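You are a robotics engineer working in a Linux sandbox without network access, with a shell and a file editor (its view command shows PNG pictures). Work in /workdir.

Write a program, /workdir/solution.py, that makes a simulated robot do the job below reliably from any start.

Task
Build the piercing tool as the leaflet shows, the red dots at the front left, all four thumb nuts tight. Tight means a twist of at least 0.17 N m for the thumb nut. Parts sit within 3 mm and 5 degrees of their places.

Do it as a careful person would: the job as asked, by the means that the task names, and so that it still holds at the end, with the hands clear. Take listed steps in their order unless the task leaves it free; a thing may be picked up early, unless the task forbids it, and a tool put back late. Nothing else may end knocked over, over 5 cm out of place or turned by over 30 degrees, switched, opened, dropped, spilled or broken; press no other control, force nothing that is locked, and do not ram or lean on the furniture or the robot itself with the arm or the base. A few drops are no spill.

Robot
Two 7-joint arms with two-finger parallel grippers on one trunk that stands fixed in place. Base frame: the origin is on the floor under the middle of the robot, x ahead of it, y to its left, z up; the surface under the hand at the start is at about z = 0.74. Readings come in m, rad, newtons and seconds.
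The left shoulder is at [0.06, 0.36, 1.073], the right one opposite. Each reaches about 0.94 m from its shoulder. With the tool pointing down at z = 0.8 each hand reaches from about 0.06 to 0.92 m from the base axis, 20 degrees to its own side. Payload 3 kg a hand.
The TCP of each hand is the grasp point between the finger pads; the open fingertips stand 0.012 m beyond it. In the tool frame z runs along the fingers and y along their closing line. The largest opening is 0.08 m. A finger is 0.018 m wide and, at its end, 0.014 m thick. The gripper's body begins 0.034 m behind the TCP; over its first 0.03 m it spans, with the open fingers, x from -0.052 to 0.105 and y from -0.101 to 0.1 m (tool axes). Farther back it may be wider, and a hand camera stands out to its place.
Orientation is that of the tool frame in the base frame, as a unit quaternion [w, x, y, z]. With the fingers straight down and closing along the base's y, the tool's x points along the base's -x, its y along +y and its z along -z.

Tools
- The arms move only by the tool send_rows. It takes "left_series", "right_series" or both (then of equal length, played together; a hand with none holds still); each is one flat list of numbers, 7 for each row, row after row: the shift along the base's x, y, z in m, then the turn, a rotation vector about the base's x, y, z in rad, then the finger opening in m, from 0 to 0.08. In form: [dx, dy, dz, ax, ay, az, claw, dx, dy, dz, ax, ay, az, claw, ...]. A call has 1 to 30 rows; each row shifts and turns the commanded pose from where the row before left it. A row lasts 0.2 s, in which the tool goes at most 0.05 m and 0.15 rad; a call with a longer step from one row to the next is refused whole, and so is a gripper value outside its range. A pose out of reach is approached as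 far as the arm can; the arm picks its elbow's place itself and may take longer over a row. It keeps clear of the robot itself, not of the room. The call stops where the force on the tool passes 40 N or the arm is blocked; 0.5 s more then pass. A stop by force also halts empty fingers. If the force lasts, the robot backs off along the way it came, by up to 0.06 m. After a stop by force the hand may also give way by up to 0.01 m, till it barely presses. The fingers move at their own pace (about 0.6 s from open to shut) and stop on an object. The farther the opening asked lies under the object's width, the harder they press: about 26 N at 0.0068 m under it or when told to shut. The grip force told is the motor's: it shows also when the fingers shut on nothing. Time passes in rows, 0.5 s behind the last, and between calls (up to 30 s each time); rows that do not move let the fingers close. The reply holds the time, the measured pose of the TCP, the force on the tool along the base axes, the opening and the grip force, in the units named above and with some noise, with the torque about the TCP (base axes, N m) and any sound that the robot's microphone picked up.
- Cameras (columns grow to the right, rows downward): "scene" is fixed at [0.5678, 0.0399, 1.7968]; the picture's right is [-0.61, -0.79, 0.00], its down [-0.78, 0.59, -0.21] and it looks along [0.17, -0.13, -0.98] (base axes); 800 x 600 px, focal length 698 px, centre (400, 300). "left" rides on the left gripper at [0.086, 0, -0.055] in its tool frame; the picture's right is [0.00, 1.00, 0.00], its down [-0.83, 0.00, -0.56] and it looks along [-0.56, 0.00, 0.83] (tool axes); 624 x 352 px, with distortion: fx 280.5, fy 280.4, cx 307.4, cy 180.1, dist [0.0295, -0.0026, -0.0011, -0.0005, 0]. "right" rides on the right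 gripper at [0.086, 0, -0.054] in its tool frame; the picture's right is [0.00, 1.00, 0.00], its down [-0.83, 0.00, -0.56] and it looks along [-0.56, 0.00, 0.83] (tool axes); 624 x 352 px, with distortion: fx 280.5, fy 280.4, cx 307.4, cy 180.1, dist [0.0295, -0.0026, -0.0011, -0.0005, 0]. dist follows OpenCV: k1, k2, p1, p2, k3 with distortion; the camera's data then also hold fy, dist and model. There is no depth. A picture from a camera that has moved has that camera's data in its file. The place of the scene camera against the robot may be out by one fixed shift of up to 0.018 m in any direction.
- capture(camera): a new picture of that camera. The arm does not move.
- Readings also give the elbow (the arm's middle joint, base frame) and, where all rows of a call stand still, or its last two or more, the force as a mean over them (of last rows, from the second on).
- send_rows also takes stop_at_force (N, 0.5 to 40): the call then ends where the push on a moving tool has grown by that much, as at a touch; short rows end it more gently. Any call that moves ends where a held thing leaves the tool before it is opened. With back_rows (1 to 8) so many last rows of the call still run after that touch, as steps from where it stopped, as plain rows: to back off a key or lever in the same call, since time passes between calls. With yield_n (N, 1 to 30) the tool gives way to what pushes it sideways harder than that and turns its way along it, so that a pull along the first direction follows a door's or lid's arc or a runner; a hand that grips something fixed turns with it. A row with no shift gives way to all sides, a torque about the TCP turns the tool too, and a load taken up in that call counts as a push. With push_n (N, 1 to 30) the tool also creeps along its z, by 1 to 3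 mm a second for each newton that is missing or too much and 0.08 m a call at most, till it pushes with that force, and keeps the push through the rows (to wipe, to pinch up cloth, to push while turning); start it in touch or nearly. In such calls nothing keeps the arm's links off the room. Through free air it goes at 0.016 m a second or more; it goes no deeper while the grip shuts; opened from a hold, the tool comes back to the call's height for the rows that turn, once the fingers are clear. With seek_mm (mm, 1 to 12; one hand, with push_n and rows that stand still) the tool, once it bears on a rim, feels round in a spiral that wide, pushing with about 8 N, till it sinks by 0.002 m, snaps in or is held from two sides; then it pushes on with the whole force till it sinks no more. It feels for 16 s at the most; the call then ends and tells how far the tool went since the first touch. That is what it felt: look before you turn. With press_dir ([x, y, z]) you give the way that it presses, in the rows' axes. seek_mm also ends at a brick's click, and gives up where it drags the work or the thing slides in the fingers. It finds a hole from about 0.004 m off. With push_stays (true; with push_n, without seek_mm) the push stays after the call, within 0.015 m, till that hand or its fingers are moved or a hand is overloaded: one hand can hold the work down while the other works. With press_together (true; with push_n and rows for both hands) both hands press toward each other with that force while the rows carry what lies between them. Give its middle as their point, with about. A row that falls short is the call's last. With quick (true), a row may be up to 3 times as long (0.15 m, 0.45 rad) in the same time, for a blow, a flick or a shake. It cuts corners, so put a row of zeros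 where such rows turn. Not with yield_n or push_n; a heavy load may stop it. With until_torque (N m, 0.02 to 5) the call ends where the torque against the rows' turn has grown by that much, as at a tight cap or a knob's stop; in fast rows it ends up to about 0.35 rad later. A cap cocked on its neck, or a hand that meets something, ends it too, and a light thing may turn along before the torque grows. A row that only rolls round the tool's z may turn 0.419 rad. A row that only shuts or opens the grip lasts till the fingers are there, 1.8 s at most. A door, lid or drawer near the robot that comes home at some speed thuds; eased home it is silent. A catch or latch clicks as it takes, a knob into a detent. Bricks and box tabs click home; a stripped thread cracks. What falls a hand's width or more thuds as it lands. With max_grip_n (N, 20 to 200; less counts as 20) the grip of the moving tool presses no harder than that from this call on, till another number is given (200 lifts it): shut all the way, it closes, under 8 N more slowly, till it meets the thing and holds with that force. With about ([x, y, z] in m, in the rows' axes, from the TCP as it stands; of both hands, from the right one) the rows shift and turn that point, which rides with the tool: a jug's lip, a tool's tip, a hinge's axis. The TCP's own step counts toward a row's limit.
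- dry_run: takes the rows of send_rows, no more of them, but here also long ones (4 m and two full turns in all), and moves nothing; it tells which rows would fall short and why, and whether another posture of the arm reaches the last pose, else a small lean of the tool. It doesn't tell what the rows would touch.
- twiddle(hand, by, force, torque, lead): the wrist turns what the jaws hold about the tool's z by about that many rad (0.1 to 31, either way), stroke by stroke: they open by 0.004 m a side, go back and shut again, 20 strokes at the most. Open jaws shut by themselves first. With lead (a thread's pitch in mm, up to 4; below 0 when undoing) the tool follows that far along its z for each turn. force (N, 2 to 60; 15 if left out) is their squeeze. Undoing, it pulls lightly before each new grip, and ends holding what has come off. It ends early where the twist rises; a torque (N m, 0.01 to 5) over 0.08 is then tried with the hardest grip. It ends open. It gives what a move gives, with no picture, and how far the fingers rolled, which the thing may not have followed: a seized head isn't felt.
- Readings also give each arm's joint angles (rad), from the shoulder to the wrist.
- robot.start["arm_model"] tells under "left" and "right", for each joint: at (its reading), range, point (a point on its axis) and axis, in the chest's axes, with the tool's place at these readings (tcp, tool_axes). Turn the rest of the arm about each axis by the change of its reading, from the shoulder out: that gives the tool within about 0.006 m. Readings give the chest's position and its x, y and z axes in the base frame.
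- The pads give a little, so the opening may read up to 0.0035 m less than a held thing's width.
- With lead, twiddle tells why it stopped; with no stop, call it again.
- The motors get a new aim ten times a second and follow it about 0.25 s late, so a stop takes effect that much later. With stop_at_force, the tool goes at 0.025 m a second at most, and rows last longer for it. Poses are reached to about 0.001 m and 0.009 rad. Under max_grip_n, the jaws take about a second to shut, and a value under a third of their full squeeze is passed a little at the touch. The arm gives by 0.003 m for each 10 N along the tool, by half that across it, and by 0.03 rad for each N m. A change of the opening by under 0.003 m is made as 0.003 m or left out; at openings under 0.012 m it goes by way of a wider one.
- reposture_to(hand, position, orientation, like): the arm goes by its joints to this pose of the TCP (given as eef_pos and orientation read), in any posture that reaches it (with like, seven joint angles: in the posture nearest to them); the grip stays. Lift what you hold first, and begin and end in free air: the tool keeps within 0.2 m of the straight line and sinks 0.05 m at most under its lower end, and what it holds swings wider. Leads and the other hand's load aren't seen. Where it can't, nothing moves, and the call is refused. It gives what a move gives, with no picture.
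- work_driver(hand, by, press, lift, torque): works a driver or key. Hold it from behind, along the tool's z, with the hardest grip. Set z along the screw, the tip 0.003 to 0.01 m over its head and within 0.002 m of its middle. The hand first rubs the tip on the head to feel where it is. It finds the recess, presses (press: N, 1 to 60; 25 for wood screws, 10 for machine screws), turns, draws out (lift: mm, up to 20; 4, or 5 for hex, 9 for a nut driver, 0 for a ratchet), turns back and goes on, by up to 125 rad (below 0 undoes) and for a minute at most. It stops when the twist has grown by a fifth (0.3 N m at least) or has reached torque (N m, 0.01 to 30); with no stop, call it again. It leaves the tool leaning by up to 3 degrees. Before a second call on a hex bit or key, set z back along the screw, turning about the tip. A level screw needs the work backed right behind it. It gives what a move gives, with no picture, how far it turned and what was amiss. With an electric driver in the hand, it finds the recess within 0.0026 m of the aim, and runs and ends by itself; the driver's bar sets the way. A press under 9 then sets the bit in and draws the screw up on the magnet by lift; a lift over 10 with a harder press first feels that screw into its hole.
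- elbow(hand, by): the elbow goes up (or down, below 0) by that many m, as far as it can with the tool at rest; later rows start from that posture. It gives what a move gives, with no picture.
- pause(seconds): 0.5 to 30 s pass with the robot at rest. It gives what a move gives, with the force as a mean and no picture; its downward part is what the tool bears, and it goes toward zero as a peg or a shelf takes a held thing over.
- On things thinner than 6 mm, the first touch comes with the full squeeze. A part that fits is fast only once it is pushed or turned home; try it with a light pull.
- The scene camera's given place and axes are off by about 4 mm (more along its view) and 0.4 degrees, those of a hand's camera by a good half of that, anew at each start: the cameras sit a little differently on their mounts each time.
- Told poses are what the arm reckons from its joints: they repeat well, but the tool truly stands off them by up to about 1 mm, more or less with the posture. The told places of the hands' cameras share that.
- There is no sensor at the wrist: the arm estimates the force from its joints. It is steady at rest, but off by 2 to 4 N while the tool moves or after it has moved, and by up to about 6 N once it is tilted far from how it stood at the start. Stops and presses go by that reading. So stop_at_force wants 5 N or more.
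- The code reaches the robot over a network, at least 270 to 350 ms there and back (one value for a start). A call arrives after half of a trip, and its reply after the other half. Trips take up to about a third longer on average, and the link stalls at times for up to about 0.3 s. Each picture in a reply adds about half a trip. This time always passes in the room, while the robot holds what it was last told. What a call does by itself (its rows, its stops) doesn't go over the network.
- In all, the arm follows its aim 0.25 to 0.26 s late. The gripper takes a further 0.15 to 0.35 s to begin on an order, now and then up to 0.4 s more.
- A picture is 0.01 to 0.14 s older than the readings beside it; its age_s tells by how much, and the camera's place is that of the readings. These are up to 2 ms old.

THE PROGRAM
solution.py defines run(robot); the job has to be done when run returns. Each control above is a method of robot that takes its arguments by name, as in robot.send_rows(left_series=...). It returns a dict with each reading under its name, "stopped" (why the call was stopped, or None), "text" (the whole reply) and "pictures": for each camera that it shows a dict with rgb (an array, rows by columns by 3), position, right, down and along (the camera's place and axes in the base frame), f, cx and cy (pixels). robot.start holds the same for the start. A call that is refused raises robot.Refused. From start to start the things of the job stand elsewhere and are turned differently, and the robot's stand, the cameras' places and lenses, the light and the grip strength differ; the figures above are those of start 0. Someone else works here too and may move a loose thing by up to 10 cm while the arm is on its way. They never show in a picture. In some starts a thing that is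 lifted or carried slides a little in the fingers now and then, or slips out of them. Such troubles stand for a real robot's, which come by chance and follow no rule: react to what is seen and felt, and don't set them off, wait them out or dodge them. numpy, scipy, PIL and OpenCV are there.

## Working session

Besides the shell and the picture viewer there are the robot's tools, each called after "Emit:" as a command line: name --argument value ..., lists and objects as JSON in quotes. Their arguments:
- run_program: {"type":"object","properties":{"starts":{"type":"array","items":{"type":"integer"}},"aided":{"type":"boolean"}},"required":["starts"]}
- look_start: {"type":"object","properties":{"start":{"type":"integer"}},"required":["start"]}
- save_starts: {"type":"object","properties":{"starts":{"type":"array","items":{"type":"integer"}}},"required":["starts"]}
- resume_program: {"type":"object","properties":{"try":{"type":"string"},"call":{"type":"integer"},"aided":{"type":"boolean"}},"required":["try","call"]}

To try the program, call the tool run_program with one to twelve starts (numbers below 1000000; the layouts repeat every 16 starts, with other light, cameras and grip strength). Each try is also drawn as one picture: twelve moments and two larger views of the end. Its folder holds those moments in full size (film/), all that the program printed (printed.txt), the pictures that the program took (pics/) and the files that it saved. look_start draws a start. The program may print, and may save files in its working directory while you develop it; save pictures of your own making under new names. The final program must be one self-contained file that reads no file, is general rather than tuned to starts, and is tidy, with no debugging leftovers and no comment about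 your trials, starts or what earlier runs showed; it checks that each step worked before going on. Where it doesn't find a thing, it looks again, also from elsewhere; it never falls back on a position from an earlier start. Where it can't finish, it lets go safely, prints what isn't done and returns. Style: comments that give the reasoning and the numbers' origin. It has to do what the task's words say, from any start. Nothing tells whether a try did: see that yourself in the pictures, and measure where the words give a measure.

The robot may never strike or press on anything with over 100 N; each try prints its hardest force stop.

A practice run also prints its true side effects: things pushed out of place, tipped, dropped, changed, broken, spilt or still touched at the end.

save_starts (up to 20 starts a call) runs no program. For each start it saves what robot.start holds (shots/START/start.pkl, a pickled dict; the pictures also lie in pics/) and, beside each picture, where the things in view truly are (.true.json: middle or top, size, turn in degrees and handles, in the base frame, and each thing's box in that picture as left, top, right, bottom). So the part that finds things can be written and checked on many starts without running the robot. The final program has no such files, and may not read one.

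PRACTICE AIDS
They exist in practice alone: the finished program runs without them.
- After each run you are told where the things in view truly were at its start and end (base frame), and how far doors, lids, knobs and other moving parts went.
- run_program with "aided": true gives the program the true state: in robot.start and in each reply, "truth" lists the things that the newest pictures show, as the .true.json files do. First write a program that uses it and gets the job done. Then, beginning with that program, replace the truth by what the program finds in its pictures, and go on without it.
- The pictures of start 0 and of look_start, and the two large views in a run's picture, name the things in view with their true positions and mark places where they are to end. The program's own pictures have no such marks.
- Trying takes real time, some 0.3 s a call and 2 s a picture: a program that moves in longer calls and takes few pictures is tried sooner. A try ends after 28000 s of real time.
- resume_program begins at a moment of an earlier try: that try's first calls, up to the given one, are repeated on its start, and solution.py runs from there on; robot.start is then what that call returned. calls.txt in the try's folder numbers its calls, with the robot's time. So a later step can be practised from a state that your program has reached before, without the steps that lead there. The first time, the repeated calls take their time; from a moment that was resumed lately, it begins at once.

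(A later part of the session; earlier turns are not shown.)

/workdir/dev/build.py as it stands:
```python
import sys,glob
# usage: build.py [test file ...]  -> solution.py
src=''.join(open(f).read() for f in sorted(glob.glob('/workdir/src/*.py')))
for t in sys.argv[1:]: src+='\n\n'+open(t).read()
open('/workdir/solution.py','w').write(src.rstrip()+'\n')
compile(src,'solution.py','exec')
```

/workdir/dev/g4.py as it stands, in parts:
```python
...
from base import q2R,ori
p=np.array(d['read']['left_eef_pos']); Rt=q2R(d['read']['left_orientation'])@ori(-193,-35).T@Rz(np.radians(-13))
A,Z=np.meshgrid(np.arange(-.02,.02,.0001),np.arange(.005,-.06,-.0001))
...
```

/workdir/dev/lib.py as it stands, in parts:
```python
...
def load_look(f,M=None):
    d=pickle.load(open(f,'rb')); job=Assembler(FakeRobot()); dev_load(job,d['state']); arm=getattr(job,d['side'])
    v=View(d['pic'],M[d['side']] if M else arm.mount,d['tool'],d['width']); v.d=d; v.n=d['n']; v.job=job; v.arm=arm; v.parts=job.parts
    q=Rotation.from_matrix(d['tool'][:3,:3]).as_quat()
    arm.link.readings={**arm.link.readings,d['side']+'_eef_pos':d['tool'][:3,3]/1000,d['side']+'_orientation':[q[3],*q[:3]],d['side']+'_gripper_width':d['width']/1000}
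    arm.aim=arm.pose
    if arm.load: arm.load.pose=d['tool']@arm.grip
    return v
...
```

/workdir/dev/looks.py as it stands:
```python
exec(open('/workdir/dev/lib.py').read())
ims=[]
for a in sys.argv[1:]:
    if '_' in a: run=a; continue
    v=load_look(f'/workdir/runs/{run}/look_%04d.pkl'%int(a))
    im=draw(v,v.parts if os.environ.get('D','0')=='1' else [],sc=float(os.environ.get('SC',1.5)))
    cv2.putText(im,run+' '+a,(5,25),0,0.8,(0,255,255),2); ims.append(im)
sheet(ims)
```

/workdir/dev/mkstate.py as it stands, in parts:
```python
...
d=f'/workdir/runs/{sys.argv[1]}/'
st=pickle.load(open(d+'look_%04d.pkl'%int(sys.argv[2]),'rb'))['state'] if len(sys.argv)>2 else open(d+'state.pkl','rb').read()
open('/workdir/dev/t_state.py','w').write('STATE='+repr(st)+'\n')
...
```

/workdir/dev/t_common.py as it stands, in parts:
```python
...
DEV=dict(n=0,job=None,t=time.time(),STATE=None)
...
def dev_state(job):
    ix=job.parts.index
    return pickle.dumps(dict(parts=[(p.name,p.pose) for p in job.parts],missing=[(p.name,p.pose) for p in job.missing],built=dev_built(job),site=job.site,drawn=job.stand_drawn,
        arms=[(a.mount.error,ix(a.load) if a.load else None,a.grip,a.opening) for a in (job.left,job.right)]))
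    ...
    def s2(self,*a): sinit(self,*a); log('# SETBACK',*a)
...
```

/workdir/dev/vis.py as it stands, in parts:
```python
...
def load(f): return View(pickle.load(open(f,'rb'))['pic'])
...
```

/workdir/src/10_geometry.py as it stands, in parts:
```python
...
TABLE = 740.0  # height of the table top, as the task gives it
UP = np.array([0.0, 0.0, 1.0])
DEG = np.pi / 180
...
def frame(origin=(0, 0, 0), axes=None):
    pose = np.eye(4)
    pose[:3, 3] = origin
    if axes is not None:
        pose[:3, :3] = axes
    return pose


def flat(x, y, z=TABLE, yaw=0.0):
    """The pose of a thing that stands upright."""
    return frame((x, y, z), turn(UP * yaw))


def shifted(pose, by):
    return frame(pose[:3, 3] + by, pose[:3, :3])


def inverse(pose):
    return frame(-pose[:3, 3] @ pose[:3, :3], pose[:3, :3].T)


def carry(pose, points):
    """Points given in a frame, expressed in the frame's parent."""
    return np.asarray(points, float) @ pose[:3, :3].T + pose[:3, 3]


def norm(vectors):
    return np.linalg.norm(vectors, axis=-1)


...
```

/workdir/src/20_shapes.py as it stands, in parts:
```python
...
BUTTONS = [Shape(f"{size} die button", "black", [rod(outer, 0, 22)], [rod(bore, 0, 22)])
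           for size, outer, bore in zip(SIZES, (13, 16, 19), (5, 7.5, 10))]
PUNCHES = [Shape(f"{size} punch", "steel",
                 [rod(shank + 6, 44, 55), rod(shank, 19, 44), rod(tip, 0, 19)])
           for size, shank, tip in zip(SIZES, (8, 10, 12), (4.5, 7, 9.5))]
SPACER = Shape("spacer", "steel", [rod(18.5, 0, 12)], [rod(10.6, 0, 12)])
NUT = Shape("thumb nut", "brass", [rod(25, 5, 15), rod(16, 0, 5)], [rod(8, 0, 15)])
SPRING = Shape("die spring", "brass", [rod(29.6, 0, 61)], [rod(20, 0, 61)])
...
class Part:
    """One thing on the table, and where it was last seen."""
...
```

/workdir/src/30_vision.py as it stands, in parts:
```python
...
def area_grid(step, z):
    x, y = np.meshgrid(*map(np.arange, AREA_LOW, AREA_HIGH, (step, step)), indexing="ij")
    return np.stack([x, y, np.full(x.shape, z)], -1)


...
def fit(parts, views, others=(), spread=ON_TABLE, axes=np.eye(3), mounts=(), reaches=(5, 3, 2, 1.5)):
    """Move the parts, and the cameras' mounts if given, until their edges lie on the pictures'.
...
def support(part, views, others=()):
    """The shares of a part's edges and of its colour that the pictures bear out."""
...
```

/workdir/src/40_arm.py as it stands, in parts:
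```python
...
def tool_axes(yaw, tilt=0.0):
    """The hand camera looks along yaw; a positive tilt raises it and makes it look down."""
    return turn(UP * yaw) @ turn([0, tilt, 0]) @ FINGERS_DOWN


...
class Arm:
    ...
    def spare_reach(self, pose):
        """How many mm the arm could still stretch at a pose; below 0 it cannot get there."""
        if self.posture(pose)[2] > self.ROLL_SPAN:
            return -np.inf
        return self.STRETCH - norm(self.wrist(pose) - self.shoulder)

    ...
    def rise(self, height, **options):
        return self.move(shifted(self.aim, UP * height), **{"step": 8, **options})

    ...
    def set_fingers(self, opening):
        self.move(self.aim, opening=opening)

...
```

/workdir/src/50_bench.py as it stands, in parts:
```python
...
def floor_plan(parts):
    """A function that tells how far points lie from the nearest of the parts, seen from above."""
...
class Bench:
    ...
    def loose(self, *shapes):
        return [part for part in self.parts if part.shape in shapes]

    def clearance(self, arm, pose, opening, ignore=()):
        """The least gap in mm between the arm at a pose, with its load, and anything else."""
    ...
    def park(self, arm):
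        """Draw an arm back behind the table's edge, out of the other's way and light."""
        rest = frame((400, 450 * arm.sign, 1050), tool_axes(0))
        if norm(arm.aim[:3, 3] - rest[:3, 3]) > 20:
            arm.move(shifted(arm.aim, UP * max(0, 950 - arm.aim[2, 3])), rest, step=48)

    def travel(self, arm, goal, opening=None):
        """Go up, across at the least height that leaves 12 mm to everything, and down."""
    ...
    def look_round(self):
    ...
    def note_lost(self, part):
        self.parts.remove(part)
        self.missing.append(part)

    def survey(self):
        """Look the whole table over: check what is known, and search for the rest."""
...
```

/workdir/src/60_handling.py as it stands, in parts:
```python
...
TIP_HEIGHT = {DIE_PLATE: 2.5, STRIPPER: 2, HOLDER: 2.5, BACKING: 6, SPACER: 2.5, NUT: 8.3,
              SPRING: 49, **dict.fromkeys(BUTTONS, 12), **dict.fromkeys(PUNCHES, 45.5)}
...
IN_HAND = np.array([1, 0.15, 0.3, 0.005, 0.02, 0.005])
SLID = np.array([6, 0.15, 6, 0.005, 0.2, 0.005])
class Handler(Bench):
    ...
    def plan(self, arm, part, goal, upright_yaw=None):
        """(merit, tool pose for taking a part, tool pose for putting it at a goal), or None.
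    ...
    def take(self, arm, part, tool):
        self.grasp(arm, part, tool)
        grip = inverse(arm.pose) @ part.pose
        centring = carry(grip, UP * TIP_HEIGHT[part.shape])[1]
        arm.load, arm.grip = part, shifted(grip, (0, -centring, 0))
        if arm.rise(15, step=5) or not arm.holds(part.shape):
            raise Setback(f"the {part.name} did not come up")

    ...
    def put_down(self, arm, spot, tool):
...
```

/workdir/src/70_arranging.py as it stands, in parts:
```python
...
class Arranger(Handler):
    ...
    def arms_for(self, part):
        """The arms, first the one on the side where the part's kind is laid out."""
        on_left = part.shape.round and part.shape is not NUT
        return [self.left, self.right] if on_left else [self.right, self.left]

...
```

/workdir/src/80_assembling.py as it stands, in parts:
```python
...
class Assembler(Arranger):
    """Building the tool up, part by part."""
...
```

```bash
cd /workdir && cat > dev/h1.py <<'EOF'
exec(open('/workdir/dev/lib.py').read())
rows=[]
for run in sorted(glob.glob('/workdir/runs/033_*')):
    last=None
    for f in sorted(glob.glob(run+'/look_*.pkl')):
        d=pickle.load(open(f,'rb')); st=pickle.loads(d['state']); a=st['arms'][0 if d['side']=='left' else 1]
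        if a[1] is None: last=None; continue
        v=load_look(f); arm=v.arm; p=arm.load
        first=last is None
        if first: g0=arm.grip
        last=f
        T=[1000*np.array(t['centre']) for t in d['truth'] if t['name']==p.name]
        if not T: continue
        c=min(T,key=lambda t:norm(t-p.middle)); tl=inverse(v.tool)
        p.pose=v.tool@g0
        e0=carry(tl,c)-carry(tl,p.middle)
        others=[o for o in v.parts if o is not p]; out=[]
        for spread,reaches in ((IN_HAND,(4,3,2,1.5)),(SLID,(14,10,7,5,3,2,1.5))):
            t=Part(p.shape,p.pose); fit([t],[v],others,spread,v.tool[:3,:3],reaches=reaches)
            out.append((carry(tl,t.middle)-carry(tl,p.middle),support(t,[v],others)))
        rows.append((run[-2:],d['n'],p.name,first,e0,out))
pickle.dump(rows,open('/workdir/dev/h1.pkl','wb'))
for r in rows:
    e0,((d1,s1),(d2,s2))=r[4],r[5]
    if max(abs(e0[0]),abs(e0[2]))>1.6 or s2[0]-s1[0]>0.1 or s1[0]<0.35 or abs(d1[0]-e0[0])>1.3:
        print(r[0],r[1],r[2][:14].ljust(14),int(r[3]),'true',e0[[0,2]].round(1),'in',d1[[0,2]].round(1),np.round(s1,2),'slid',d2[[0,2]].round(1),np.round(s2,2))
print(len(rows))
EOF
python3 dev/h1.py
```

```text
33 118 thumb nut      1 true [-37.4 136.5] in [0.4 0.1] [0.45 0.86] slid [ 1.1 -0.3] [0.52 0.86]
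33 122 thumb nut      0 true [ 6.8 12.3] in [0.5 0. ] [0.55 0.91] slid [ 2.3 -1.2] [0.55 0.88]
33 158 spacer         1 true [-0.5  0.4] in [-0.1 -0. ] [0.37 0.89] slid [-1.9  1.9] [0.58 0.89]
33 247 die spring     1 true [ 0.2 -0.5] in [-1.5 -0.4] [0.79 0.84] slid [-1.2 -0.7] [0.8  0.84]
33 251 die spring     0 true [ 0.3 -0.4] in [-1.2 -0.3] [0.79 0.79] slid [-0.8 -0.8] [0.83 0.79]
33 301 thumb nut      1 true [125.  134.6] in [-0.2 -0. ] [0.67 0.91] slid [ 0.3 -0.5] [0.64 0.91]
33 305 thumb nut      0 true [119.5  11.9] in [-0.2 -0. ] [0.69 0.91] slid [-1.5  0.9] [0.69 0.89]
33 342 thumb nut      0 true [-0.3  1.9] in [1.5 0.2] [0.65 0.86] slid [-1.1  2.1] [0.7  0.89]
35 47 thumb nut      1 true [-84.9 135.1] in [-0. -0.] [0.27 0.89] slid [ 2.6 -2.4] [0.41 0.86]
35 51 thumb nut      0 true [-30.   11.4] in [ 0.1 -0. ] [0.58 0.89] slid [ 0.4 -0.8] [0.56 0.86]
35 88 medium die but 1 true [ 0.8 -0.5] in [-0.6 -0.1] [0.63 0.47] slid [-0.5 -0.3] [0.66 0.53]
35 108 die spring     1 true [ 0.9 -0.1] in [-0.4 -0.4] [0.51 0.74] slid [ 1.  -1.4] [0.7  0.68]
35 126 thumb nut      1 true [-82.7 135. ] in [0.2 0. ] [0.52 0.92] slid [ 0.5 -0.7] [0.5  0.89]
35 130 thumb nut      0 true [-30.6  11.4] in [-0.8 -0.1] [0.45 0.94] slid [ 2.1 -2.7] [0.49 0.86]
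35 206 small die butt 0 true [1.4 0.3] in [0.3 0. ] [0.25 0.88] slid [ 2.7 -1.7] [0.35 0.83]
35 220 medium punch   1 true [0.7 0.4] in [-0.3 -0. ] [0.25 0.  ] slid [-2.2  1.8] [0.32 0.  ]
35 242 thumb nut      1 true [-48.  133.6] in [-0.4 -0.1] [0.69 0.94] slid [ 0.8 -0.9] [0.68 0.94]
35 246 thumb nut      0 true [-178.4   10.7] in [0.4 0.1] [0.61 0.91] slid [ 0.4 -0.5] [0.45 0.86]
35 280 large die butt 1 true [0.1 0.4] in [-0.3 -0. ] [0.57 0.65] slid [-1.3  0.6] [0.68 0.59]
35 284 large die butt 0 true [ 0.1 -0.3] in [-0.4 -0.1] [0.3  0.71] slid [ 0.3 -1.1] [0.43 0.71]
35 319 thumb nut      1 true [-47.5 135.3] in [0.3 0. ] [0.5  0.91] slid [ 0.6 -0.2] [0.49 0.89]
35 323 thumb nut      0 true [-175.8   11.1] in [0.3 0. ] [0.57 0.91] slid [ 1.  -1.1] [0.48 0.85]
35 396 medium die but 1 true [ 0.7 -0.1] in [-0.7 -0.1] [0.56 0.24] slid [-1.7  0.4] [0.48 0.12]
36 45 thumb nut      1 true [-20.6 135.5] in [-0.5 -0.1] [0.34 0.91] slid [ 1.7 -1.7] [0.4  0.88]
36 49 thumb nut      0 true [-91.9  12.1] in [0.1 0. ] [0.71 0.94] slid [-2.2  1.5] [0.81 0.94]
36 84 medium die but 1 true [0.8 0.7] in [-0.  0.] [0.3  0.35] slid [-2.   1.9] [0.3  0.22]
36 125 thumb nut      1 true [-21.2 135.9] in [0.3 0. ] [0.63 0.91] slid [ 1.9 -1. ] [0.59 0.88]
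36 129 thumb nut      0 true [-94.1  11.9] in [0.5 0.1] [0.67 0.94] slid [-2.1  1.8] [0.79 0.94]
36 163 spacer         1 true [-1.3 -0.1] in [0.3 0.1] [0.63 0.88] slid [-1.2  2.6] [0.5  0.82]
36 167 spacer         0 true [-0.4 -0. ] in [0.2 0.1] [0.51 0.88] slid [-1.7  1.8] [0.81 0.89]
36 260 thumb nut      1 true [-114.7  136.1] in [0.5 0. ] [0.52 0.94] slid [-1.8  1.4] [0.65 0.94]
36 264 thumb nut      0 true [-239.7    0.5] in [ 0.1 -0.1] [0.75 0.94] slid [-1.7  1. ] [0.78 0.94]
36 299 large die butt 1 true [0.5 0.6] in [0.2 0. ] [0.44 0.24] slid [ 0.6 -0.4] [0.56 0.24]
36 303 large die butt 0 true [0.7 0.4] in [0.8 0.1] [0.3  0.18] slid [-1.   1.2] [0.36 0.39]
36 321 spacer         0 true [-1.2 -0.6] in [-0.2  0. ] [0.41 0.88] slid [ 0.6 -1.1] [0.54 0.88]
36 336 thumb nut      1 true [-113.2  138.7] in [-0.8 -0.1] [0.64 0.94] slid [-2.1  0.6] [0.64 0.94]
36 340 thumb nut      0 true [-239.9   14.6] in [-0.2 -0. ] [0.75 0.94] slid [-2.   1.1] [0.77 0.91]
36 361 stripper plate 0 true [-0.7  4.1] in [0.9 0.3] [0.33 0.97] slid [0.  4.3] [0.86 0.98]
37 40 thumb nut      1 true [-111.   135.1] in [ 0. -0.] [0.37 0.94] slid [ 2.8 -2.6] [0.43 0.91]
37 44 thumb nut      0 true [-187.6    9.8] in [-0.3 -0.1] [0.42 0.94] slid [ 1.2 -1.1] [0.51 0.91]
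37 60 stripper plate 1 true [1.3 0.1] in [ 0.4 -0.4] [0.64 0.98] slid [ 1.1 -0.6] [0.84 0.98]
37 65 stripper plate 0 true [ 0.5 -0.4] in [ 0.5 -0.1] [0.59 0.98] slid [ 1.1 -0.3] [0.81 0.98]
37 80 medium die but 1 true [-0.2  0.4] in [-0.6 -0.1] [0.22 0.65] slid [-1.2  0.2] [0.26 0.61]
38 43 thumb nut      1 true [-51.3 134.4] in [-0.2 -0.1] [0.62 0.94] slid [ 1.6 -1.9] [0.47 0.88]
38 47 thumb nut      0 true [-38.4  11.6] in [-0.2  0.1] [0.45 0.86] slid [ 1.3 -0.9] [0.53 0.86]
38 63 stripper plate 1 true [0.6 1.2] in [-0.2  0.8] [0.64 0.97] slid [0.4 0.9] [0.85 0.97]
39 45 thumb nut      1 true [-48.6 136.2] in [0.3 0. ] [0.65 0.94] slid [-0.5  0.5] [0.7  0.94]
39 49 thumb nut      0 true [-54.8  13.2] in [ 0.1 -0. ] [0.7  0.94] slid [ 1.6 -1.7] [0.51 0.88]
39 88 medium die but 0 true [1.5 0. ] in [-0.2 -0. ] [0.71 0.71] slid [-0.2 -0.2] [0.77 0.65]
39 122 thumb nut      1 true [-47.9 133.6] in [-0.7 -0.1] [0.64 0.94] slid [-1.5  0.5] [0.65 0.94]
39 126 thumb nut      0 true [-55.9  12.8] in [-0.9 -0.1] [0.57 0.94] slid [ 1.9 -2.7] [0.54 0.89]
39 162 spacer         0 true [-0.  -0.4] in [-0.4 -0. ] [0.47 0.89] slid [-2.   1.7] [0.64 0.89]
39 251 thumb nut      1 true [ -7.8 136.7] in [-0.6 -0.1] [0.61 0.94] slid [ 0.9 -1. ] [0.61 0.94]
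39 255 thumb nut      0 true [-142.3   13.7] in [-1.  -0.2] [0.72 0.94] slid [-1.2 -0.1] [0.77 0.94]
39 323 spacer         0 true [ 0.8 -0.1] in [0.9 0.1] [0.53 0.83] slid [-1.4  2.8] [0.64 0.77]
39 358 stripper plate 1 true [0.8 0.8] in [0.3 0.3] [0.46 0.98] slid [0.4 1.4] [0.85 0.98]
39 377 thumb nut      1 true [ -8.7 134.9] in [-0.3 -0.1] [0.69 0.94] slid [ 0.9 -0.8] [0.75 0.94]
39 381 thumb nut      0 true [-144.1   10.2] in [-0.9 -0.1] [0.68 0.94] slid [-1.6  0.3] [0.73 0.94]
39 417 medium die but 0 true [ 1.2 11.6] in [-0. -0.] [0.04 0.57] slid [-2.5 -2.9] [0.06 0.57]
39 440 die spring     0 true [ 0.6 -0.4] in [-0.9 -0. ] [0.79 0.63] slid [-1.5  0.2] [0.85 0.63]
40 46 thumb nut      1 true [ 70.2 134.8] in [-0.5 -0.1] [0.35 0.94] slid [ 3.7 -3.5] [0.52 0.91]
40 50 thumb nut      0 true [-44.4  13.4] in [-0.4 -0.1] [0.41 0.94] slid [-1.9  0.7] [0.52 0.94]
40 66 stripper plate 1 true [-1.2  1.9] in [0.3 0.9] [0.52 0.98] slid [0.1 2. ] [0.69 0.98]
40 71 stripper plate 0 true [-1.2  2.5] in [-0.8  0.4] [0.38 0.9 ] slid [0.1 2.2] [0.62 0.9 ]
40 110 die spring     0 true [-0.   0.3] in [-1.1 -0.3] [0.67 0.65] slid [-0.3 -1.1] [0.8  0.68]
40 125 thumb nut      1 true [ 68.8 134.8] in [-0.7 -0.1] [0.45 0.94] slid [ 2.9 -3.1] [0.43 0.91]
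40 203 punch holder   0 true [0.4 3.2] in [0.2 0.3] [0.24 0.81] slid [0.6 3. ] [0.63 0.81]
40 219 small die butt 1 true [0.6 0.3] in [-0.4 -0.1] [0.45 0.32] slid [ 1.4 -1.6] [0.55 0.28]
40 238 thumb nut      1 true [ 68.8 135.2] in [-0.2 -0.1] [0.47 0.94] slid [ 3.1 -2.2] [0.5  0.94]
40 242 thumb nut      0 true [-46.3   9.8] in [-0.8 -0.2] [0.61 0.94] slid [-1.  -0.3] [0.72 0.94]
40 256 die spring     1 true [-0.2 -1.2] in [-1.1 -0.2] [0.37 0.6 ] slid [-4.3  2.8] [0.51 0.7 ]
40 260 die spring     0 true [ 0.6 -0.7] in [-0.7 -0.3] [0.65 0.79] slid [-0.1 -0.8] [0.78 0.68]
40 273 large die butt 1 true [ 0.3 -0.4] in [-1.1 -0.2] [0.51 0.56] slid [ 1.5 -2.1] [0.69 0.5 ]
40 292 spacer         1 true [-0.9 -0.1] in [-0.7 -0.1] [0.43 0.88] slid [ 1. -2.] [0.58 0.89]
40 311 thumb nut      1 true [ 69.2 135.9] in [0.3 0. ] [0.37 0.94] slid [ 3.3 -2.1] [0.48 0.94]
40 315 thumb nut      0 true [-43.1  11. ] in [-0.5 -0.1] [0.64 0.94] slid [-1.1  0.1] [0.71 0.94]
40 335 stripper plate 0 true [-1.8 -0.4] in [-0.4 -0.4] [0.73 0.98] slid [-0.3 -0.5] [0.74 0.98]
40 350 thumb nut      1 true [ 25.4 134.5] in [-0.4 -0.1] [0.48 0.94] slid [ 2.9 -2.2] [0.54 0.91]
40 354 thumb nut      0 true [73.1 14.2] in [-0.1 -0. ] [0.6  0.91] slid [-1.9  1. ] [0.66 0.89]
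40 392 medium die but 0 true [ 0.1 -1.3] in [-1.6 -0.2] [0.64 0.83] slid [-0.5 -1.4] [0.75 0.78]
40 405 die spring     1 true [ 0.  -0.3] in [-1.4 -0.4] [0.62 0.7 ] slid [-0.9 -1.1] [0.85 0.68]
41 66 medium die but 0 true [-0.7  0.1] in [-0.7 -0.1] [0.69 0.56] slid [ 0.2 -1. ] [0.83 0.5 ]
41 80 die spring     1 true [-1.4 -0.5] in [-1.  -0.2] [0.62 0.67] slid [-1.4 -1. ] [0.82 0.56]
41 117 backing plate  1 true [ 0.3 -0.6] in [ 0.3 -0.3] [0.58 0.81] slid [ 1.  -0.6] [0.7  0.76]
41 136 spacer         1 true [-2.3  0.3] in [-1.1 -0.1] [0.59 0.83] slid [-2.   0.9] [0.64 0.78]
41 140 spacer         0 true [-0.2  0.3] in [-0.2  0.1] [0.58 0.88] slid [-1.3  1.1] [0.74 0.83]
41 173 small die butt 1 true [-1.2  0.1] in [-1.1 -0.1] [0.27 0.48] slid [ 0.5 -1.6] [0.37 0.48]
41 177 small die butt 0 true [-0.5  0.2] in [-0.5 -0.1] [0.55 0.88] slid [ 1.1 -1.6] [0.78 0.83]
41 226 die spring     1 true [-0.2 -0.9] in [-0.8 -0.2] [0.58 0.61] slid [-0.9 -1.3] [0.79 0.5 ]
41 230 die spring     0 true [ 0.4 -0.4] in [-0.9 -0.2] [0.69 0.79] slid [-1.5  3.3] [0.56 0.68]
41 248 large die butt 0 true [-0.6 -0.1] in [-0.6 -0.2] [0.47 0.5 ] slid [ 0.8 -1.4] [0.65 0.56]
41 263 spacer         1 true [-0.2 -0.2] in [-0.2  0. ] [0.44 0.78] slid [ 2.  -2.2] [0.59 0.76]
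41 282 thumb nut      1 true [-0.  -0.4] in [-0.5 -0.1] [0.41 0.94] slid [-3.3  1.6] [0.56 0.89]
41 286 thumb nut      0 true [ 1.  -0.1] in [-0.5 -0.1] [0.31 0.94] slid [-3.8  1.9] [0.51 0.89]
41 300 thumb nut      1 true [  6.4 135.4] in [0.2 0. ] [0.48 0.94] slid [-2.   1.4] [0.65 0.89]
41 304 thumb nut      0 true [-33.7  11.9] in [-0.6 -0.1] [0.76 0.94] slid [-1.8  0.6] [0.76 0.89]
41 339 medium die but 1 true [0.  0.3] in [-0.5 -0.1] [0.65 0.41] slid [ 0.4 -1. ] [0.87 0.31]
41 356 die spring     1 true [0.4 0.3] in [-1.1 -0.4] [0.66 0.79] slid [-1.2  1.9] [0.49 0.68]
42 44 thumb nut      1 true [ 13.3 135.7] in [ 0. -0.] [0.49 0.94] slid [ 0.5 -1. ] [0.48 0.88]
42 48 thumb nut      0 true [-82.1  13. ] in [-0.7 -0.1] [0.58 0.94] slid [ 1.9 -2. ] [0.55 0.94]
42 82 medium die but 1 true [-1.6 -0.3] in [-1.5 -0.2] [0.58 0.82] slid [-1. -1.] [0.69 0.76]
42 118 thumb nut      1 true [ 11.  134.9] in [-0.7 -0. ] [0.28 0.88] slid [ 2.9 -2.5] [0.38 0.88]
42 122 thumb nut      0 true [-77.9  14.6] in [0.6 0.1] [0.62 0.94] slid [-0.8  1. ] [0.69 0.94]
42 143 backing plate  0 true [1.4 0.8] in [ 0.6 -0. ] [0.49 0.71] slid [ 1.5 -0.3] [0.69 0.67]
42 181 punch holder   0 true [ 1.5 -0.6] in [ 0.2 -0.7] [0.52 0.85] slid [ 1.3 -1.4] [0.66 0.85]
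42 195 small die butt 1 true [ 1.1 -0.2] in [-0.4 -0.1] [0.42 0.5 ] slid [ 1.9 -1.9] [0.58 0.48]
42 199 small die butt 0 true [ 1.3 -0.6] in [-0.8 -0.1] [0.54 0.44] slid [ 0.6 -1.4] [0.66 0.4 ]
42 214 thumb nut      1 true [-85.3 135.7] in [ 0.2 -0. ] [0.68 0.94] slid [-0.5  0.4] [0.69 0.92]
42 218 thumb nut      0 true [-91.3  11.9] in [-0.2 -0. ] [0.05 0.17] slid [ 6.4 -1.5] [0.24 0.23]
43 42 thumb nut      1 true [-99.9 135.3] in [-0.9 -0. ] [0.56 0.86] slid [ 0.8 -1.1] [0.57 0.85]
43 46 thumb nut      0 true [-113.8   15.1] in [0.2 0. ] [0.56 0.91] slid [ 2.8 -2.3] [0.52 0.88]
43 85 medium die but 0 true [ 0.9 -0.7] in [-0.3 -0.1] [0.6  0.38] slid [-0.3 -0.3] [0.72 0.38]
43 119 thumb nut      1 true [-101.   135.1] in [-0.5 -0.1] [0.53 0.91] slid [ 0.4 -1.3] [0.51 0.85]
43 123 thumb nut      0 true [-114.    10.4] in [ 0.1 -0. ] [0.68 0.91] slid [ 0.8 -1.1] [0.5  0.86]
43 139 backing plate  1 true [-0.7  0.1] in [-0.3  0.2] [0.56 0.66] slid [-0.2  0.8] [0.69 0.65]
43 162 spacer         0 true [-0.3  0.4] in [ 0.1 -0.1] [0.36 0.89] slid [ 1.4 -0.9] [0.52 0.88]
43 197 small die butt 1 true [-0.1 -0.1] in [-0.2 -0. ] [0.5  0.88] slid [ 1.  -1.2] [0.73 0.81]
43 217 thumb nut      1 true [-23.5 136. ] in [-0.9 -0. ] [0.56 0.91] slid [ 0.2 -0.7] [0.52 0.91]
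43 221 thumb nut      0 true [-50.   14.3] in [0.3 0.1] [0.53 0.86] slid [ 0.7 -0.1] [0.59 0.86]
43 273 spacer         1 true [-0.2  0.5] in [-0.4 -0.1] [0.46 0.78] slid [ 1.2 -1.2] [0.62 0.82]
43 277 spacer         0 true [-0.2  0.3] in [ 0. -0.] [0.4  0.89] slid [ 1.5 -1.3] [0.58 0.88]
43 292 thumb nut      1 true [-23.  135.4] in [-0.3  0. ] [0.56 0.91] slid [ 0.9 -0.7] [0.57 0.91]
43 296 thumb nut      0 true [-48.7  13.7] in [0.1 0. ] [0.62 0.94] slid [ 0.4 -0.8] [0.6  0.86]
43 349 backing plate  1 true [-0.8  1.2] in [-0.9  0.2] [0.61 0.62] slid [-0.9  1.6] [0.72 0.64]
43 367 medium die but 1 true [ 0.1 -0. ] in [-0.3 -0. ] [0.63 0.44] slid [-0.7 -0.1] [0.76 0.38]
43 371 medium die but 0 true [0.5 0.2] in [-0.3 -0. ] [0.64 0.25] slid [-0.2 -0.3] [0.79 0.19]
269
```

```bash
cd /workdir && python3 dev/looks.py 033_start33 101 105 200 202 && cp v/a.png v/b.png; ls runs/033_start33/look_0{19,20}*
```

```text
runs/033_start33/look_0197.pkl
runs/033_start33/look_0200.pkl
runs/033_start33/look_0202.pkl
runs/033_start33/look_0206.pkl
```

View /workdir/v/b.png

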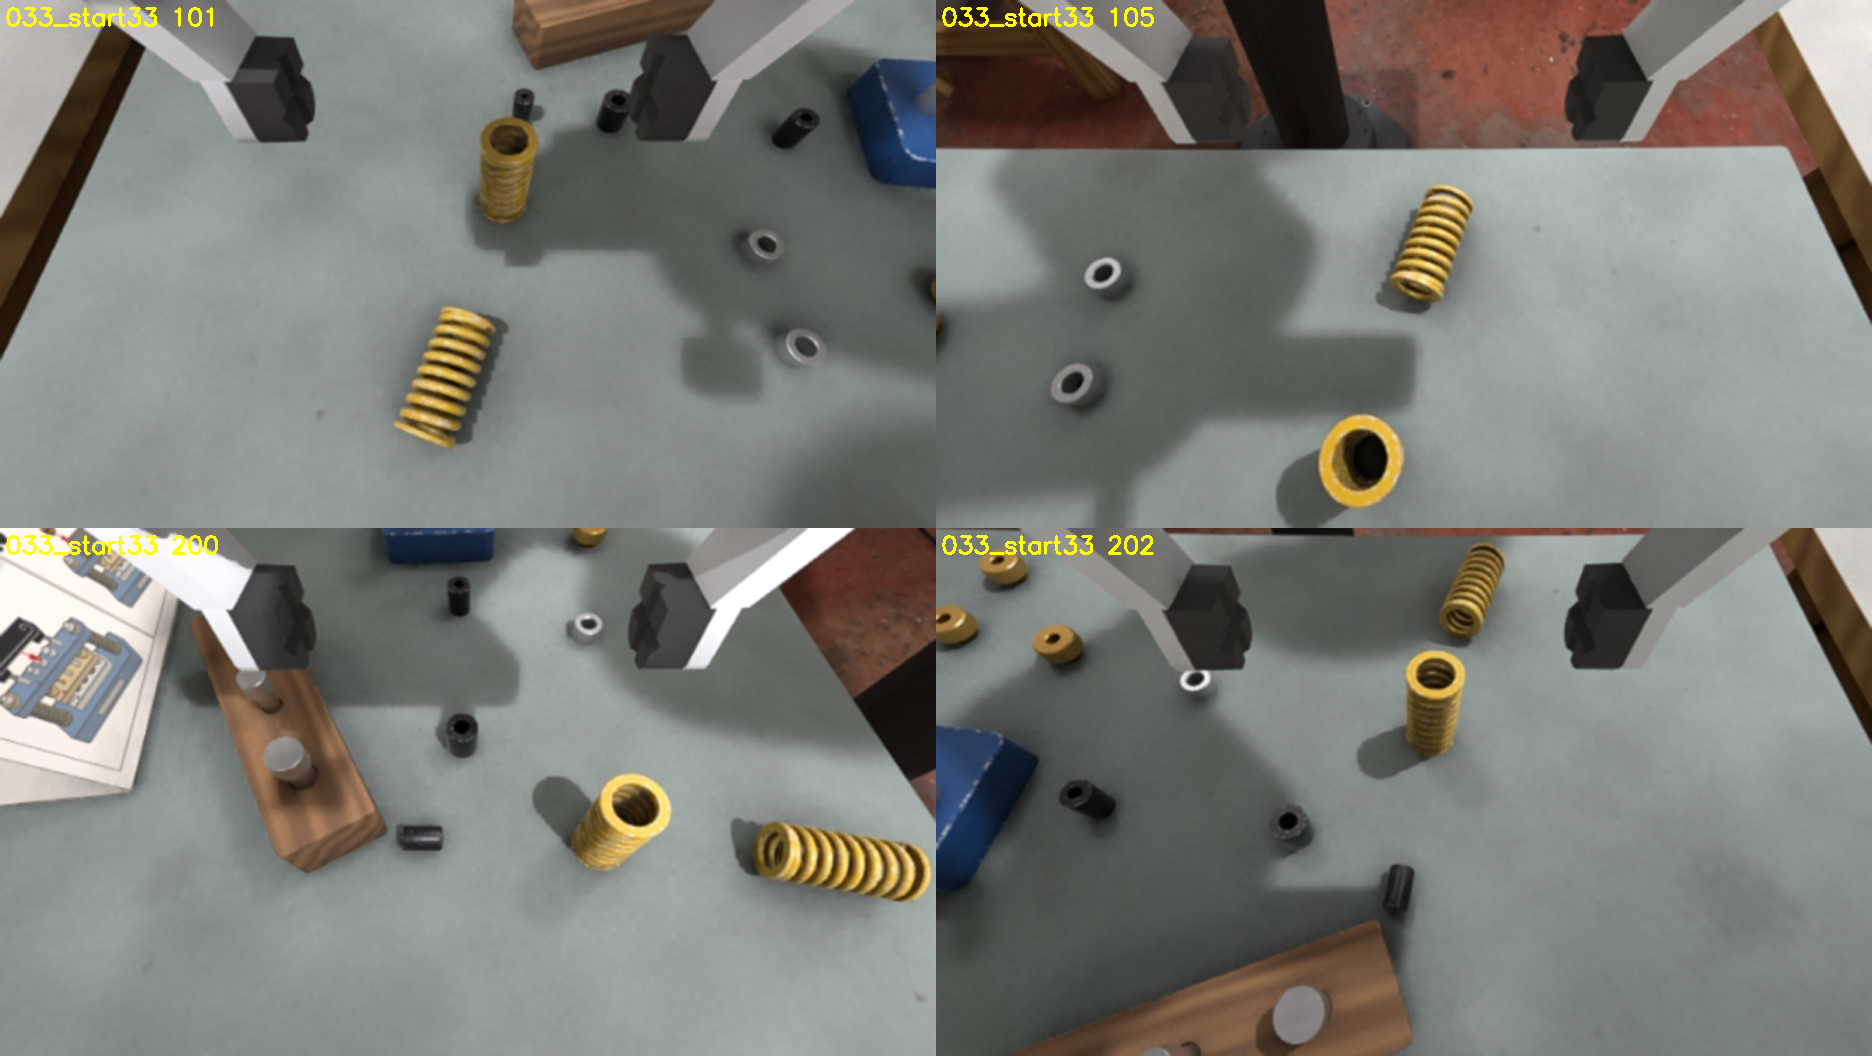

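```bash
cd /workdir && cat > dev/t_drop.py <<'EOF'
def run(robot):
    """Topple parts on purpose, to get pictures of how they come to rest."""
    job=Assembler(robot); rng=np.random.default_rng(int(robot.start['left_eef_pos'][0]*1e4))
    for _ in range(2):
        try: job.survey(); break
        except Setback as e: print(e)
    job.site=job.bolster.pose; job.stand_drawn=True
    L=[(620,330),(720,330),(800,330),(600,-10),(690,100),(610,220),(760,200)]; Rr=[(600,-230),(700,-240),(590,-560),(600,-130)]
    todo=job.loose(SPRING)[:1]+job.loose(*PUNCHES)+job.loose(SPACER)+job.loose(*BUTTONS)[:2]+job.loose(NUT)
    dropped=[]
    for part in todo:
        arm=job.arms_for(part)[0]; plan=job.plan(arm,part,part.pose)
        if not plan: print('no plan',part.name); continue
        try:
            job.take(arm,part,plan[1])
            dist=floor_plan([p for p in job.parts if p is not part]+dropped)
            g=area_grid(10,TABLE).reshape(-1,3); g=g[(norm((g-arm.shoulder)[:,:2])<740)&(g[:,0]>610)&(g[:,1]<370)&(g[:,1]>-560)]
            spot=g[np.argmax(dist(g).clip(0,60)+rng.uniform(0,15,len(g)))]
            big=part.shape in (NUT,SPACER)
            for _ in range(50):
                tool=frame(spot+UP*(TIP_HEIGHT[part.shape]+12+rng.uniform(45,75)),tool_axes(rng.uniform(-3,3),(rng.uniform(45,75) if big else 28)*DEG))
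                if min(arm.spare_reach(tool),arm.spare_reach(shifted(tool,UP*80)))>20 and job.clearance(arm,tool,50)>8: break
            else: print('no drop pose'); job.put_down(arm,part.pose,plan[1]); continue
            job.travel(arm,tool); arm.set_fingers(50); arm.load=None
            job.parts.remove(part); job.missing.append(part); dropped.append(Part(SPRING,flat(*spot)))
            arm.rise(40); print('dropped',part.name,spot[:2],'call',DEV['n'])
        except Setback as e:
            print('setback',e); arm.aim=arm.pose
            if arm.load: job.note_lost(arm.load); arm.load=None
            arm.set_fingers(50); arm.rise(60)
    print('looks from',DEV['n'])
    job.look_round(); job.look_round()
    job.park(job.left); job.park(job.right)
    open('state.pkl','wb').write(dev_state(job))
EOF
python3 dev/build.py dev/t_common.py dev/t_drop.py
```

```text
(no output)
```

Emit:
run_program --starts '[48,50,55,61]' --aided true

```text
start 48: the program ran to its end; ended at 463 s after 234 calls; force stops 0; side effects: none; picture: runs/034_start48/film.png
truly, at the start (base frame, m): bolster middle [0.793, -0.109, 0.796], turned -82.0 degrees; die plate middle [0.901, -0.27, 0.747], turned -92.0 degrees; small die button middle [0.678, 0.186, 0.751], turned -86.0 degrees; small punch middle [0.881, 0.172, 0.773], turned -118.0 degrees; medium die button middle [0.754, 0.067, 0.751], turned -124.0 degrees; medium punch middle [0.857, 0.128, 0.773], turned -118.0 degrees; large die button middle [0.782, 0.107, 0.751], turned -69.0 degrees; large punch middle [0.904, 0.216, 0.773], turned -118.0 degrees; spacer middle [0.608, -0.054, 0.746], turned -90.0 degrees; spacer middle [0.679, 0.127, 0.746], turned -55.0 degrees; stripper plate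 middle [0.75, -0.371, 0.745], turned -88.0 degrees; die spring middle [0.624, 0.12, 0.77], turned -118.0 degrees; die spring middle [0.719, 0.175, 0.77], turned -81.0 degrees; punch holder middle [0.767, -0.509, 0.761], turned -16.0 degrees; backing plate middle [0.654, -0.356, 0.75], turned -126.0 degrees; thumb nut middle [0.703, -0.031, 0.747], turned -60.0 degrees
truly, at the end (base frame, m): bolster middle [0.793, -0.109, 0.796], turned -82.0 degrees; die plate middle [0.901, -0.27, 0.747], turned -92.0 degrees; small die button middle [0.678, 0.186, 0.751], turned -86.0 degrees; small punch middle [0.66, 0.033, 0.745], turned 52.0 degrees; medium die button middle [0.638, 0.227, 0.748], turned -103.0 degrees; medium punch middle [0.775, 0.219, 0.746], turned 22.0 degrees; large die button middle [0.751, 0.115, 0.75], turned -19.0 degrees; large punch middle [0.695, 0.277, 0.747], turned -110.0 degrees; spacer middle [0.724, 0.113, 0.746], turned 132.0 degrees; spacer middle [0.63, 0.357, 0.75], turned -15.0 degrees; stripper plate middle [0.75, -0.371, 0.745], turned -88.0 degrees; die spring middle [0.624, 0.12, 0.77], turned -118.0 degrees; die spring middle [0.743, 0.372, 0.755], turned -31.0 degrees; punch holder middle [0.767, -0.509, 0.761], turned -16.0 degrees; backing plate middle [0.654, -0.356, 0.75], turned -126.0 degrees; thumb nut middle [0.663, -0.079, 0.747], turned -61.0 degrees
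dropped die spring [730. 350.] call 46
dropped medium punch [760. 250.] call 59
dropped small punch [650.  40.] call 71
dropped large punch [670. 290.] call 82
dropped spacer [630. 360.] call 94
dropped spacer [710. 120.] call 108
dropped medium die button [620. 230.] call 119
dropped large die button [770. 170.] call 131
dropped thumb nut [ 620. -130.] call 144
dropped thumb nut [620. -40.] call 155
dropped thumb nut [ 620. -220.] call 168
setback the thumb nut is not where it was
looks from 173

start 50: the program ran to its end; ended at 454 s after 230 calls; force stops 0; side effects: none; picture: runs/034_start50/film.png
truly, at the start (base frame, m): bolster middle [0.817, -0.107, 0.796], turned -118.0 degrees; die plate middle [0.928, -0.324, 0.747], turned -108.0 degrees; small die button middle [0.761, 0.147, 0.751], turned -97.0 degrees; small punch middle [0.841, 0.18, 0.773], turned -97.0 degrees; medium die button middle [0.76, 0.068, 0.751], turned -56.0 degrees; medium punch middle [0.835, 0.131, 0.773], turned -97.0 degrees; large die button middle [0.821, 0.045, 0.751], turned -79.0 degrees; large punch middle [0.848, 0.23, 0.773], turned -97.0 degrees; spacer middle [0.687, 0.046, 0.746], turned -63.0 degrees; spacer middle [0.664, 0.111, 0.746], turned -79.0 degrees; stripper plate middle [0.824, -0.322, 0.745], turned -111.0 degrees; die spring middle [0.674, 0.184, 0.77], turned -75.0 degrees; die spring middle [0.771, 0.243, 0.77], turned -88.0 degrees; punch holder middle [0.766, -0.498, 0.761], turned 12.0 degrees; backing plate middle [0.693, -0.358, 0.75], turned -81.0 degrees; thumb nut middle [0.637, -0.012, 0.747], turned -121.0 degrees
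truly, at the end (base frame, m): bolster middle [0.817, -0.107, 0.796], turned -118.0 degrees; die plate middle [0.928, -0.324, 0.747], turned -108.0 degrees; small die button middle [0.709, 0.187, 0.751], turned 31.0 degrees; small punch middle [0.841, 0.18, 0.773], turned -97.0 degrees; medium die button middle [0.681, 0.123, 0.748], turned -121.0 degrees; medium punch middle [0.782, 0.364, 0.746], turned 175.0 degrees; large die button middle [0.821, 0.045, 0.751], turned -79.0 degrees; large punch middle [0.644, 0.377, 0.747], turned 174.0 degrees; spacer middle [0.715, 0.034, 0.746], turned 172.0 degrees; spacer middle [0.775, 0.064, 0.75], turned -33.0 degrees; stripper plate middle [0.824, -0.322, 0.745], turned -111.0 degrees; die spring middle [0.646, 0.259, 0.755], turned -125.0 degrees; die spring middle [0.771, 0.243, 0.77], turned -88.0 degrees; punch holder middle [0.766, -0.498, 0.761], turned 12.0 degrees; backing plate middle [0.693, -0.358, 0.75], turned -81.0 degrees; thumb nut middle [0.713, -0.085, 0.747], turned -58.0 degrees
dropped die spring [630. 270.] call 44
dropped medium punch [780. 330.] call 56
setback the small punch is not where it was
dropped large punch [650. 360.] call 74
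dropped spacer [690. 120.] call 86
dropped spacer [690.  40.] call 100
dropped small die button [710. 200.] call 113
dropped medium die button [620. 160.] call 126
setback the thumb nut is not where it was
dropped thumb nut [ 620. -420.] call 145
dropped thumb nut [ 620. -150.] call 157
dropped thumb nut [680. -60.] call 169
looks from 169

start 55: the program ran to its end; ended at 442 s after 227 calls; force stops 0; side effects: none; picture: runs/034_start55/film.png
truly, at the start (base frame, m): bolster middle [0.797, -0.103, 0.796], turned -61.0 degrees; die plate middle [0.868, -0.315, 0.747], turned -84.0 degrees; small die button middle [0.672, 0.067, 0.751], turned -92.0 degrees; small punch middle [0.868, 0.134, 0.773], turned -96.0 degrees; medium die button middle [0.744, 0.095, 0.751], turned -89.0 degrees; medium punch middle [0.863, 0.085, 0.773], turned -96.0 degrees; large die button middle [0.771, 0.136, 0.751], turned -56.0 degrees; large punch middle [0.873, 0.184, 0.773], turned -96.0 degrees; spacer middle [0.735, 0.048, 0.746], turned -110.0 degrees; spacer middle [0.665, 0.158, 0.746], turned -89.0 degrees; stripper plate middle [0.763, -0.317, 0.745], turned -110.0 degrees; die spring middle [0.653, 0.107, 0.77], turned -93.0 degrees; die spring middle [0.8, 0.252, 0.77], turned -95.0 degrees; punch holder middle [0.821, -0.483, 0.761], turned -18.0 degrees; backing plate middle [0.639, -0.307, 0.75], turned -87.0 degrees; thumb nut middle [0.622, -0.025, 0.747], turned -62.0 degrees
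truly, at the end (base frame, m): bolster middle [0.797, -0.103, 0.796], turned -61.0 degrees; die plate middle [0.868, -0.315, 0.747], turned -84.0 degrees; small die button middle [0.672, 0.067, 0.751], turned -92.0 degrees; small punch middle [0.637, 0.206, 0.745], turned -31.0 degrees; medium die button middle [0.748, 0.138, 0.748], turned -10.0 degrees; medium punch middle [0.601, 0.231, 0.746], turned -93.0 degrees; large die button middle [0.652, 0.13, 0.75], turned -58.0 degrees; large punch middle [0.667, 0.319, 0.747], turned 13.0 degrees; spacer middle [0.719, 0.177, 0.746], turned 111.0 degrees; spacer middle [0.581, 0.117, 0.746], turned -91.0 degrees; stripper plate middle [0.763, -0.317, 0.745], turned -110.0 degrees; die spring middle [0.77, 0.345, 0.755], turned 112.0 degrees; die spring middle [0.8, 0.252, 0.77], turned -95.0 degrees; punch holder middle [0.821, -0.483, 0.761], turned -18.0 degrees; backing plate middle [0.639, -0.307, 0.75], turned -87.0 degrees; thumb nut middle [0.661, 0.011, 0.747], turned 63.0 degrees
dropped die spring [780. 350.] call 42
dropped large punch [660. 350.] call 55
dropped medium punch [630. 230.] call 67
dropped small punch [710. 250.] call 79
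dropped spacer [730. 190.] call 90
setback the spacer is not where it was
dropped large die button [620. 110.] call 108
dropped medium die button [740.  90.] call 119
dropped thumb nut [ 640. -490.] call 133
dropped thumb nut [ 680. -170.] call 146
dropped thumb nut [ 690. -550.] call 159
dropped thumb nut [620. -10.] call 171
looks from 171

start 61: the program ran to its end; ended at 540 s after 269 calls; force stops 0; side effects: none; picture: runs/034_start61/film.png
truly, at the start (base frame, m): bolster middle [0.819, -0.12, 0.796], turned -98.0 degrees; die plate middle [0.904, -0.352, 0.747], turned -60.0 degrees; small die button middle [0.668, 0.15, 0.751], turned -86.0 degrees; small punch middle [0.876, 0.114, 0.773], turned -107.0 degrees; medium die button middle [0.653, 0.038, 0.751], turned -123.0 degrees; medium punch middle [0.861, 0.066, 0.773], turned -107.0 degrees; large die button middle [0.719, 0.003, 0.751], turned -101.0 degrees; large punch middle [0.891, 0.162, 0.773], turned -107.0 degrees; spacer middle [0.769, 0.059, 0.746], turned -68.0 degrees; spacer middle [0.755, 0.108, 0.746], turned -81.0 degrees; stripper plate middle [0.764, -0.365, 0.745], turned -57.0 degrees; die spring middle [0.681, 0.214, 0.77], turned -66.0 degrees; die spring middle [0.761, 0.23, 0.77], turned -99.0 degrees; punch holder middle [0.676, -0.474, 0.761], turned 2.0 degrees; backing plate middle [0.615, -0.343, 0.75], turned -91.0 degrees; thumb nut middle [0.694, -0.038, 0.747], turned -81.0 degrees
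truly, at the end (base frame, m): bolster middle [0.819, -0.12, 0.796], turned -98.0 degrees; die plate middle [0.904, -0.352, 0.747], turned -60.0 degrees; small die button middle [0.714, 0.183, 0.751], turned -121.0 degrees; small punch middle [0.622, 0.349, 0.767], turned 148.0 degrees; medium die button middle [0.653, 0.038, 0.751], turned -123.0 degrees; medium punch middle [0.791, 0.32, 0.767], turned 28.0 degrees; large die button middle [0.758, 0.005, 0.75], turned -16.0 degrees; large punch middle [0.65, 0.231, 0.767], turned -74.0 degrees; spacer middle [0.635, 0.089, 0.746], turned 145.0 degrees; spacer middle [0.765, 0.206, 0.75], turned 109.0 degrees; stripper plate middle [0.764, -0.365, 0.745], turned -57.0 degrees; die spring middle [0.693, 0.327, 0.755], turned 132.0 degrees; die spring middle [0.761, 0.23, 0.77], turned -100.0 degrees; punch holder middle [0.676, -0.474, 0.761], turned 2.0 degrees; backing plate middle [0.615, -0.343, 0.75], turned -91.0 degrees; thumb nut middle [0.755, -0.031, 0.751], turned 53.0 degrees
not found: small punch
dropped die spring [720. 350.] call 75
dropped large punch [650. 230.] call 87
dropped medium punch [790. 320.] call 100
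dropped small punch [620. 350.] call 115
dropped spacer [620. 100.] call 128
setback the left arm did not get to its goal (left hand out of reach, approached as far as the arm can)
dropped large die button [730. 100.] call 150
dropped small die button [710. 170.] call 164
dropped thumb nut [ 690. -170.] call 178
dropped thumb nut [710. -40.] call 190
setback the right arm did not get to its goal (right hand out of reach, approached as far as the arm can)
setback the right arm did not get to its goal (right hand out of reach, approached as far as the arm can)
looks from 206
```

```bash
cd /workdir && for r in 034_start48 034_start61; do ls runs/$r/look_* | tail -12 | sed 's/.*look_//;s/.pkl//' | tr '\n' ' '; echo; done; grep -B3 "SETBACK.*not where" runs/034_*/trace.txt | grep -h "support\|capture" | cut -c1-130; python3 - <<'EOF'
import pickle,glob
for r in sorted(glob.glob('/workdir/runs/034_*')):
    T={}
    for f in sorted(glob.glob(r+'/look_*'))[-12:]:
        for t in pickle.load(open(f,'rb'))['truth']: T[(t['name'],tuple(t['centre']))]=t['tilt']
    print(r[-2:],[(k[0],k[1],v) for k,v in T.items() if v>1 or 'punch' in k[0] and 'holder' not in k[0]])
EOF
```

```text
0199 0203 0207 0209 0213 0215 0217 0221 0225 0227 0229 0233 
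0237 0239 0241 0245 0247 0249 0252 0256 0259 0262 0265 0268 
runs/034_start48/trace.txt-171 346.9 capture r 1 [0. 0. 0.] 0.0  -> [703.2 -31.6 790.3] F [-0.7, -1.6, 1.3] w 79.9 0.0  
runs/034_start48/trace.txt-#   support thumb nut [0.07 0.  ] [702.09 -32.   740.  ]
runs/034_start50/trace.txt-60 131.9 capture l 1 [0. 0. 0.] 0.0  -> [841.4 180.1 834.2] F [0.4, 1.6, 3.5] w 79.7 0.1  
runs/034_start50/trace.txt-#   support small punch [0.69 0.18] [841.54 180.16 746.  ]
runs/034_start50/trace.txt-131 274.4 capture r 1 [0. 0. 0.] 0.0  -> [ 691.  -214.2  790.5] F [-2.6, 0.3, 1.7] w 79.9 0.0  
runs/034_start50/trace.txt-#   support thumb nut [0. 0.] [ 688.79 -213.21  740.  ]
runs/034_start55/trace.txt-93 186.8 capture l 1 [0. 0. 0.] 0.0  -> [664.7 158.3 785.1] F [-0.1, 0.1, -0.8] w 79.7 0.1  
runs/034_start55/trace.txt-#   support spacer [0.06 0.  ] [665.25 157.31 740.  ]
48 [('small punch', (0.66, 0.033, 0.745), 84), ('medium die button', (0.638, 0.227, 0.748), 90), ('medium punch', (0.775, 0.219, 0.746), 84), ('large die button', (0.751, 0.115, 0.75), 90), ('large punch', (0.695, 0.277, 0.747), 85), ('spacer', (0.63, 0.357, 0.75), 90), ('die spring', (0.743, 0.372, 0.755), 90)]
50 [('small punch', (0.841, 0.18, 0.773), 0), ('medium die button', (0.681, 0.123, 0.748), 90), ('medium punch', (0.782, 0.364, 0.746), 84), ('large punch', (0.644, 0.377, 0.747), 85), ('spacer', (0.775, 0.064, 0.75), 90), ('die spring', (0.646, 0.259, 0.755), 90)]
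55 [('small punch', (0.637, 0.206, 0.745), 84), ('medium die button', (0.748, 0.138, 0.748), 90), ('medium punch', (0.601, 0.231, 0.746), 84), ('large die button', (0.652, 0.13, 0.75), 90), ('large punch', (0.667, 0.319, 0.747), 85), ('spacer', (0.719, 0.177, 0.746), 180), ('die spring', (0.77, 0.345, 0.755), 90)]
61 [('small punch', (0.622, 0.349, 0.767), 0), ('medium punch', (0.791, 0.32, 0.767), 0), ('large die button', (0.758, 0.005, 0.75), 90), ('large punch', (0.65, 0.231, 0.767), 0), ('spacer', (0.765, 0.206, 0.75), 90), ('die spring', (0.693, 0.327, 0.755), 90), ('thumb nut', (0.755, -0.031, 0.751), 51)]
```

```bash
cd /workdir && python3 dev/looks.py 034_start48 221 229 034_start61 256 265
```

```text
(no output)
```

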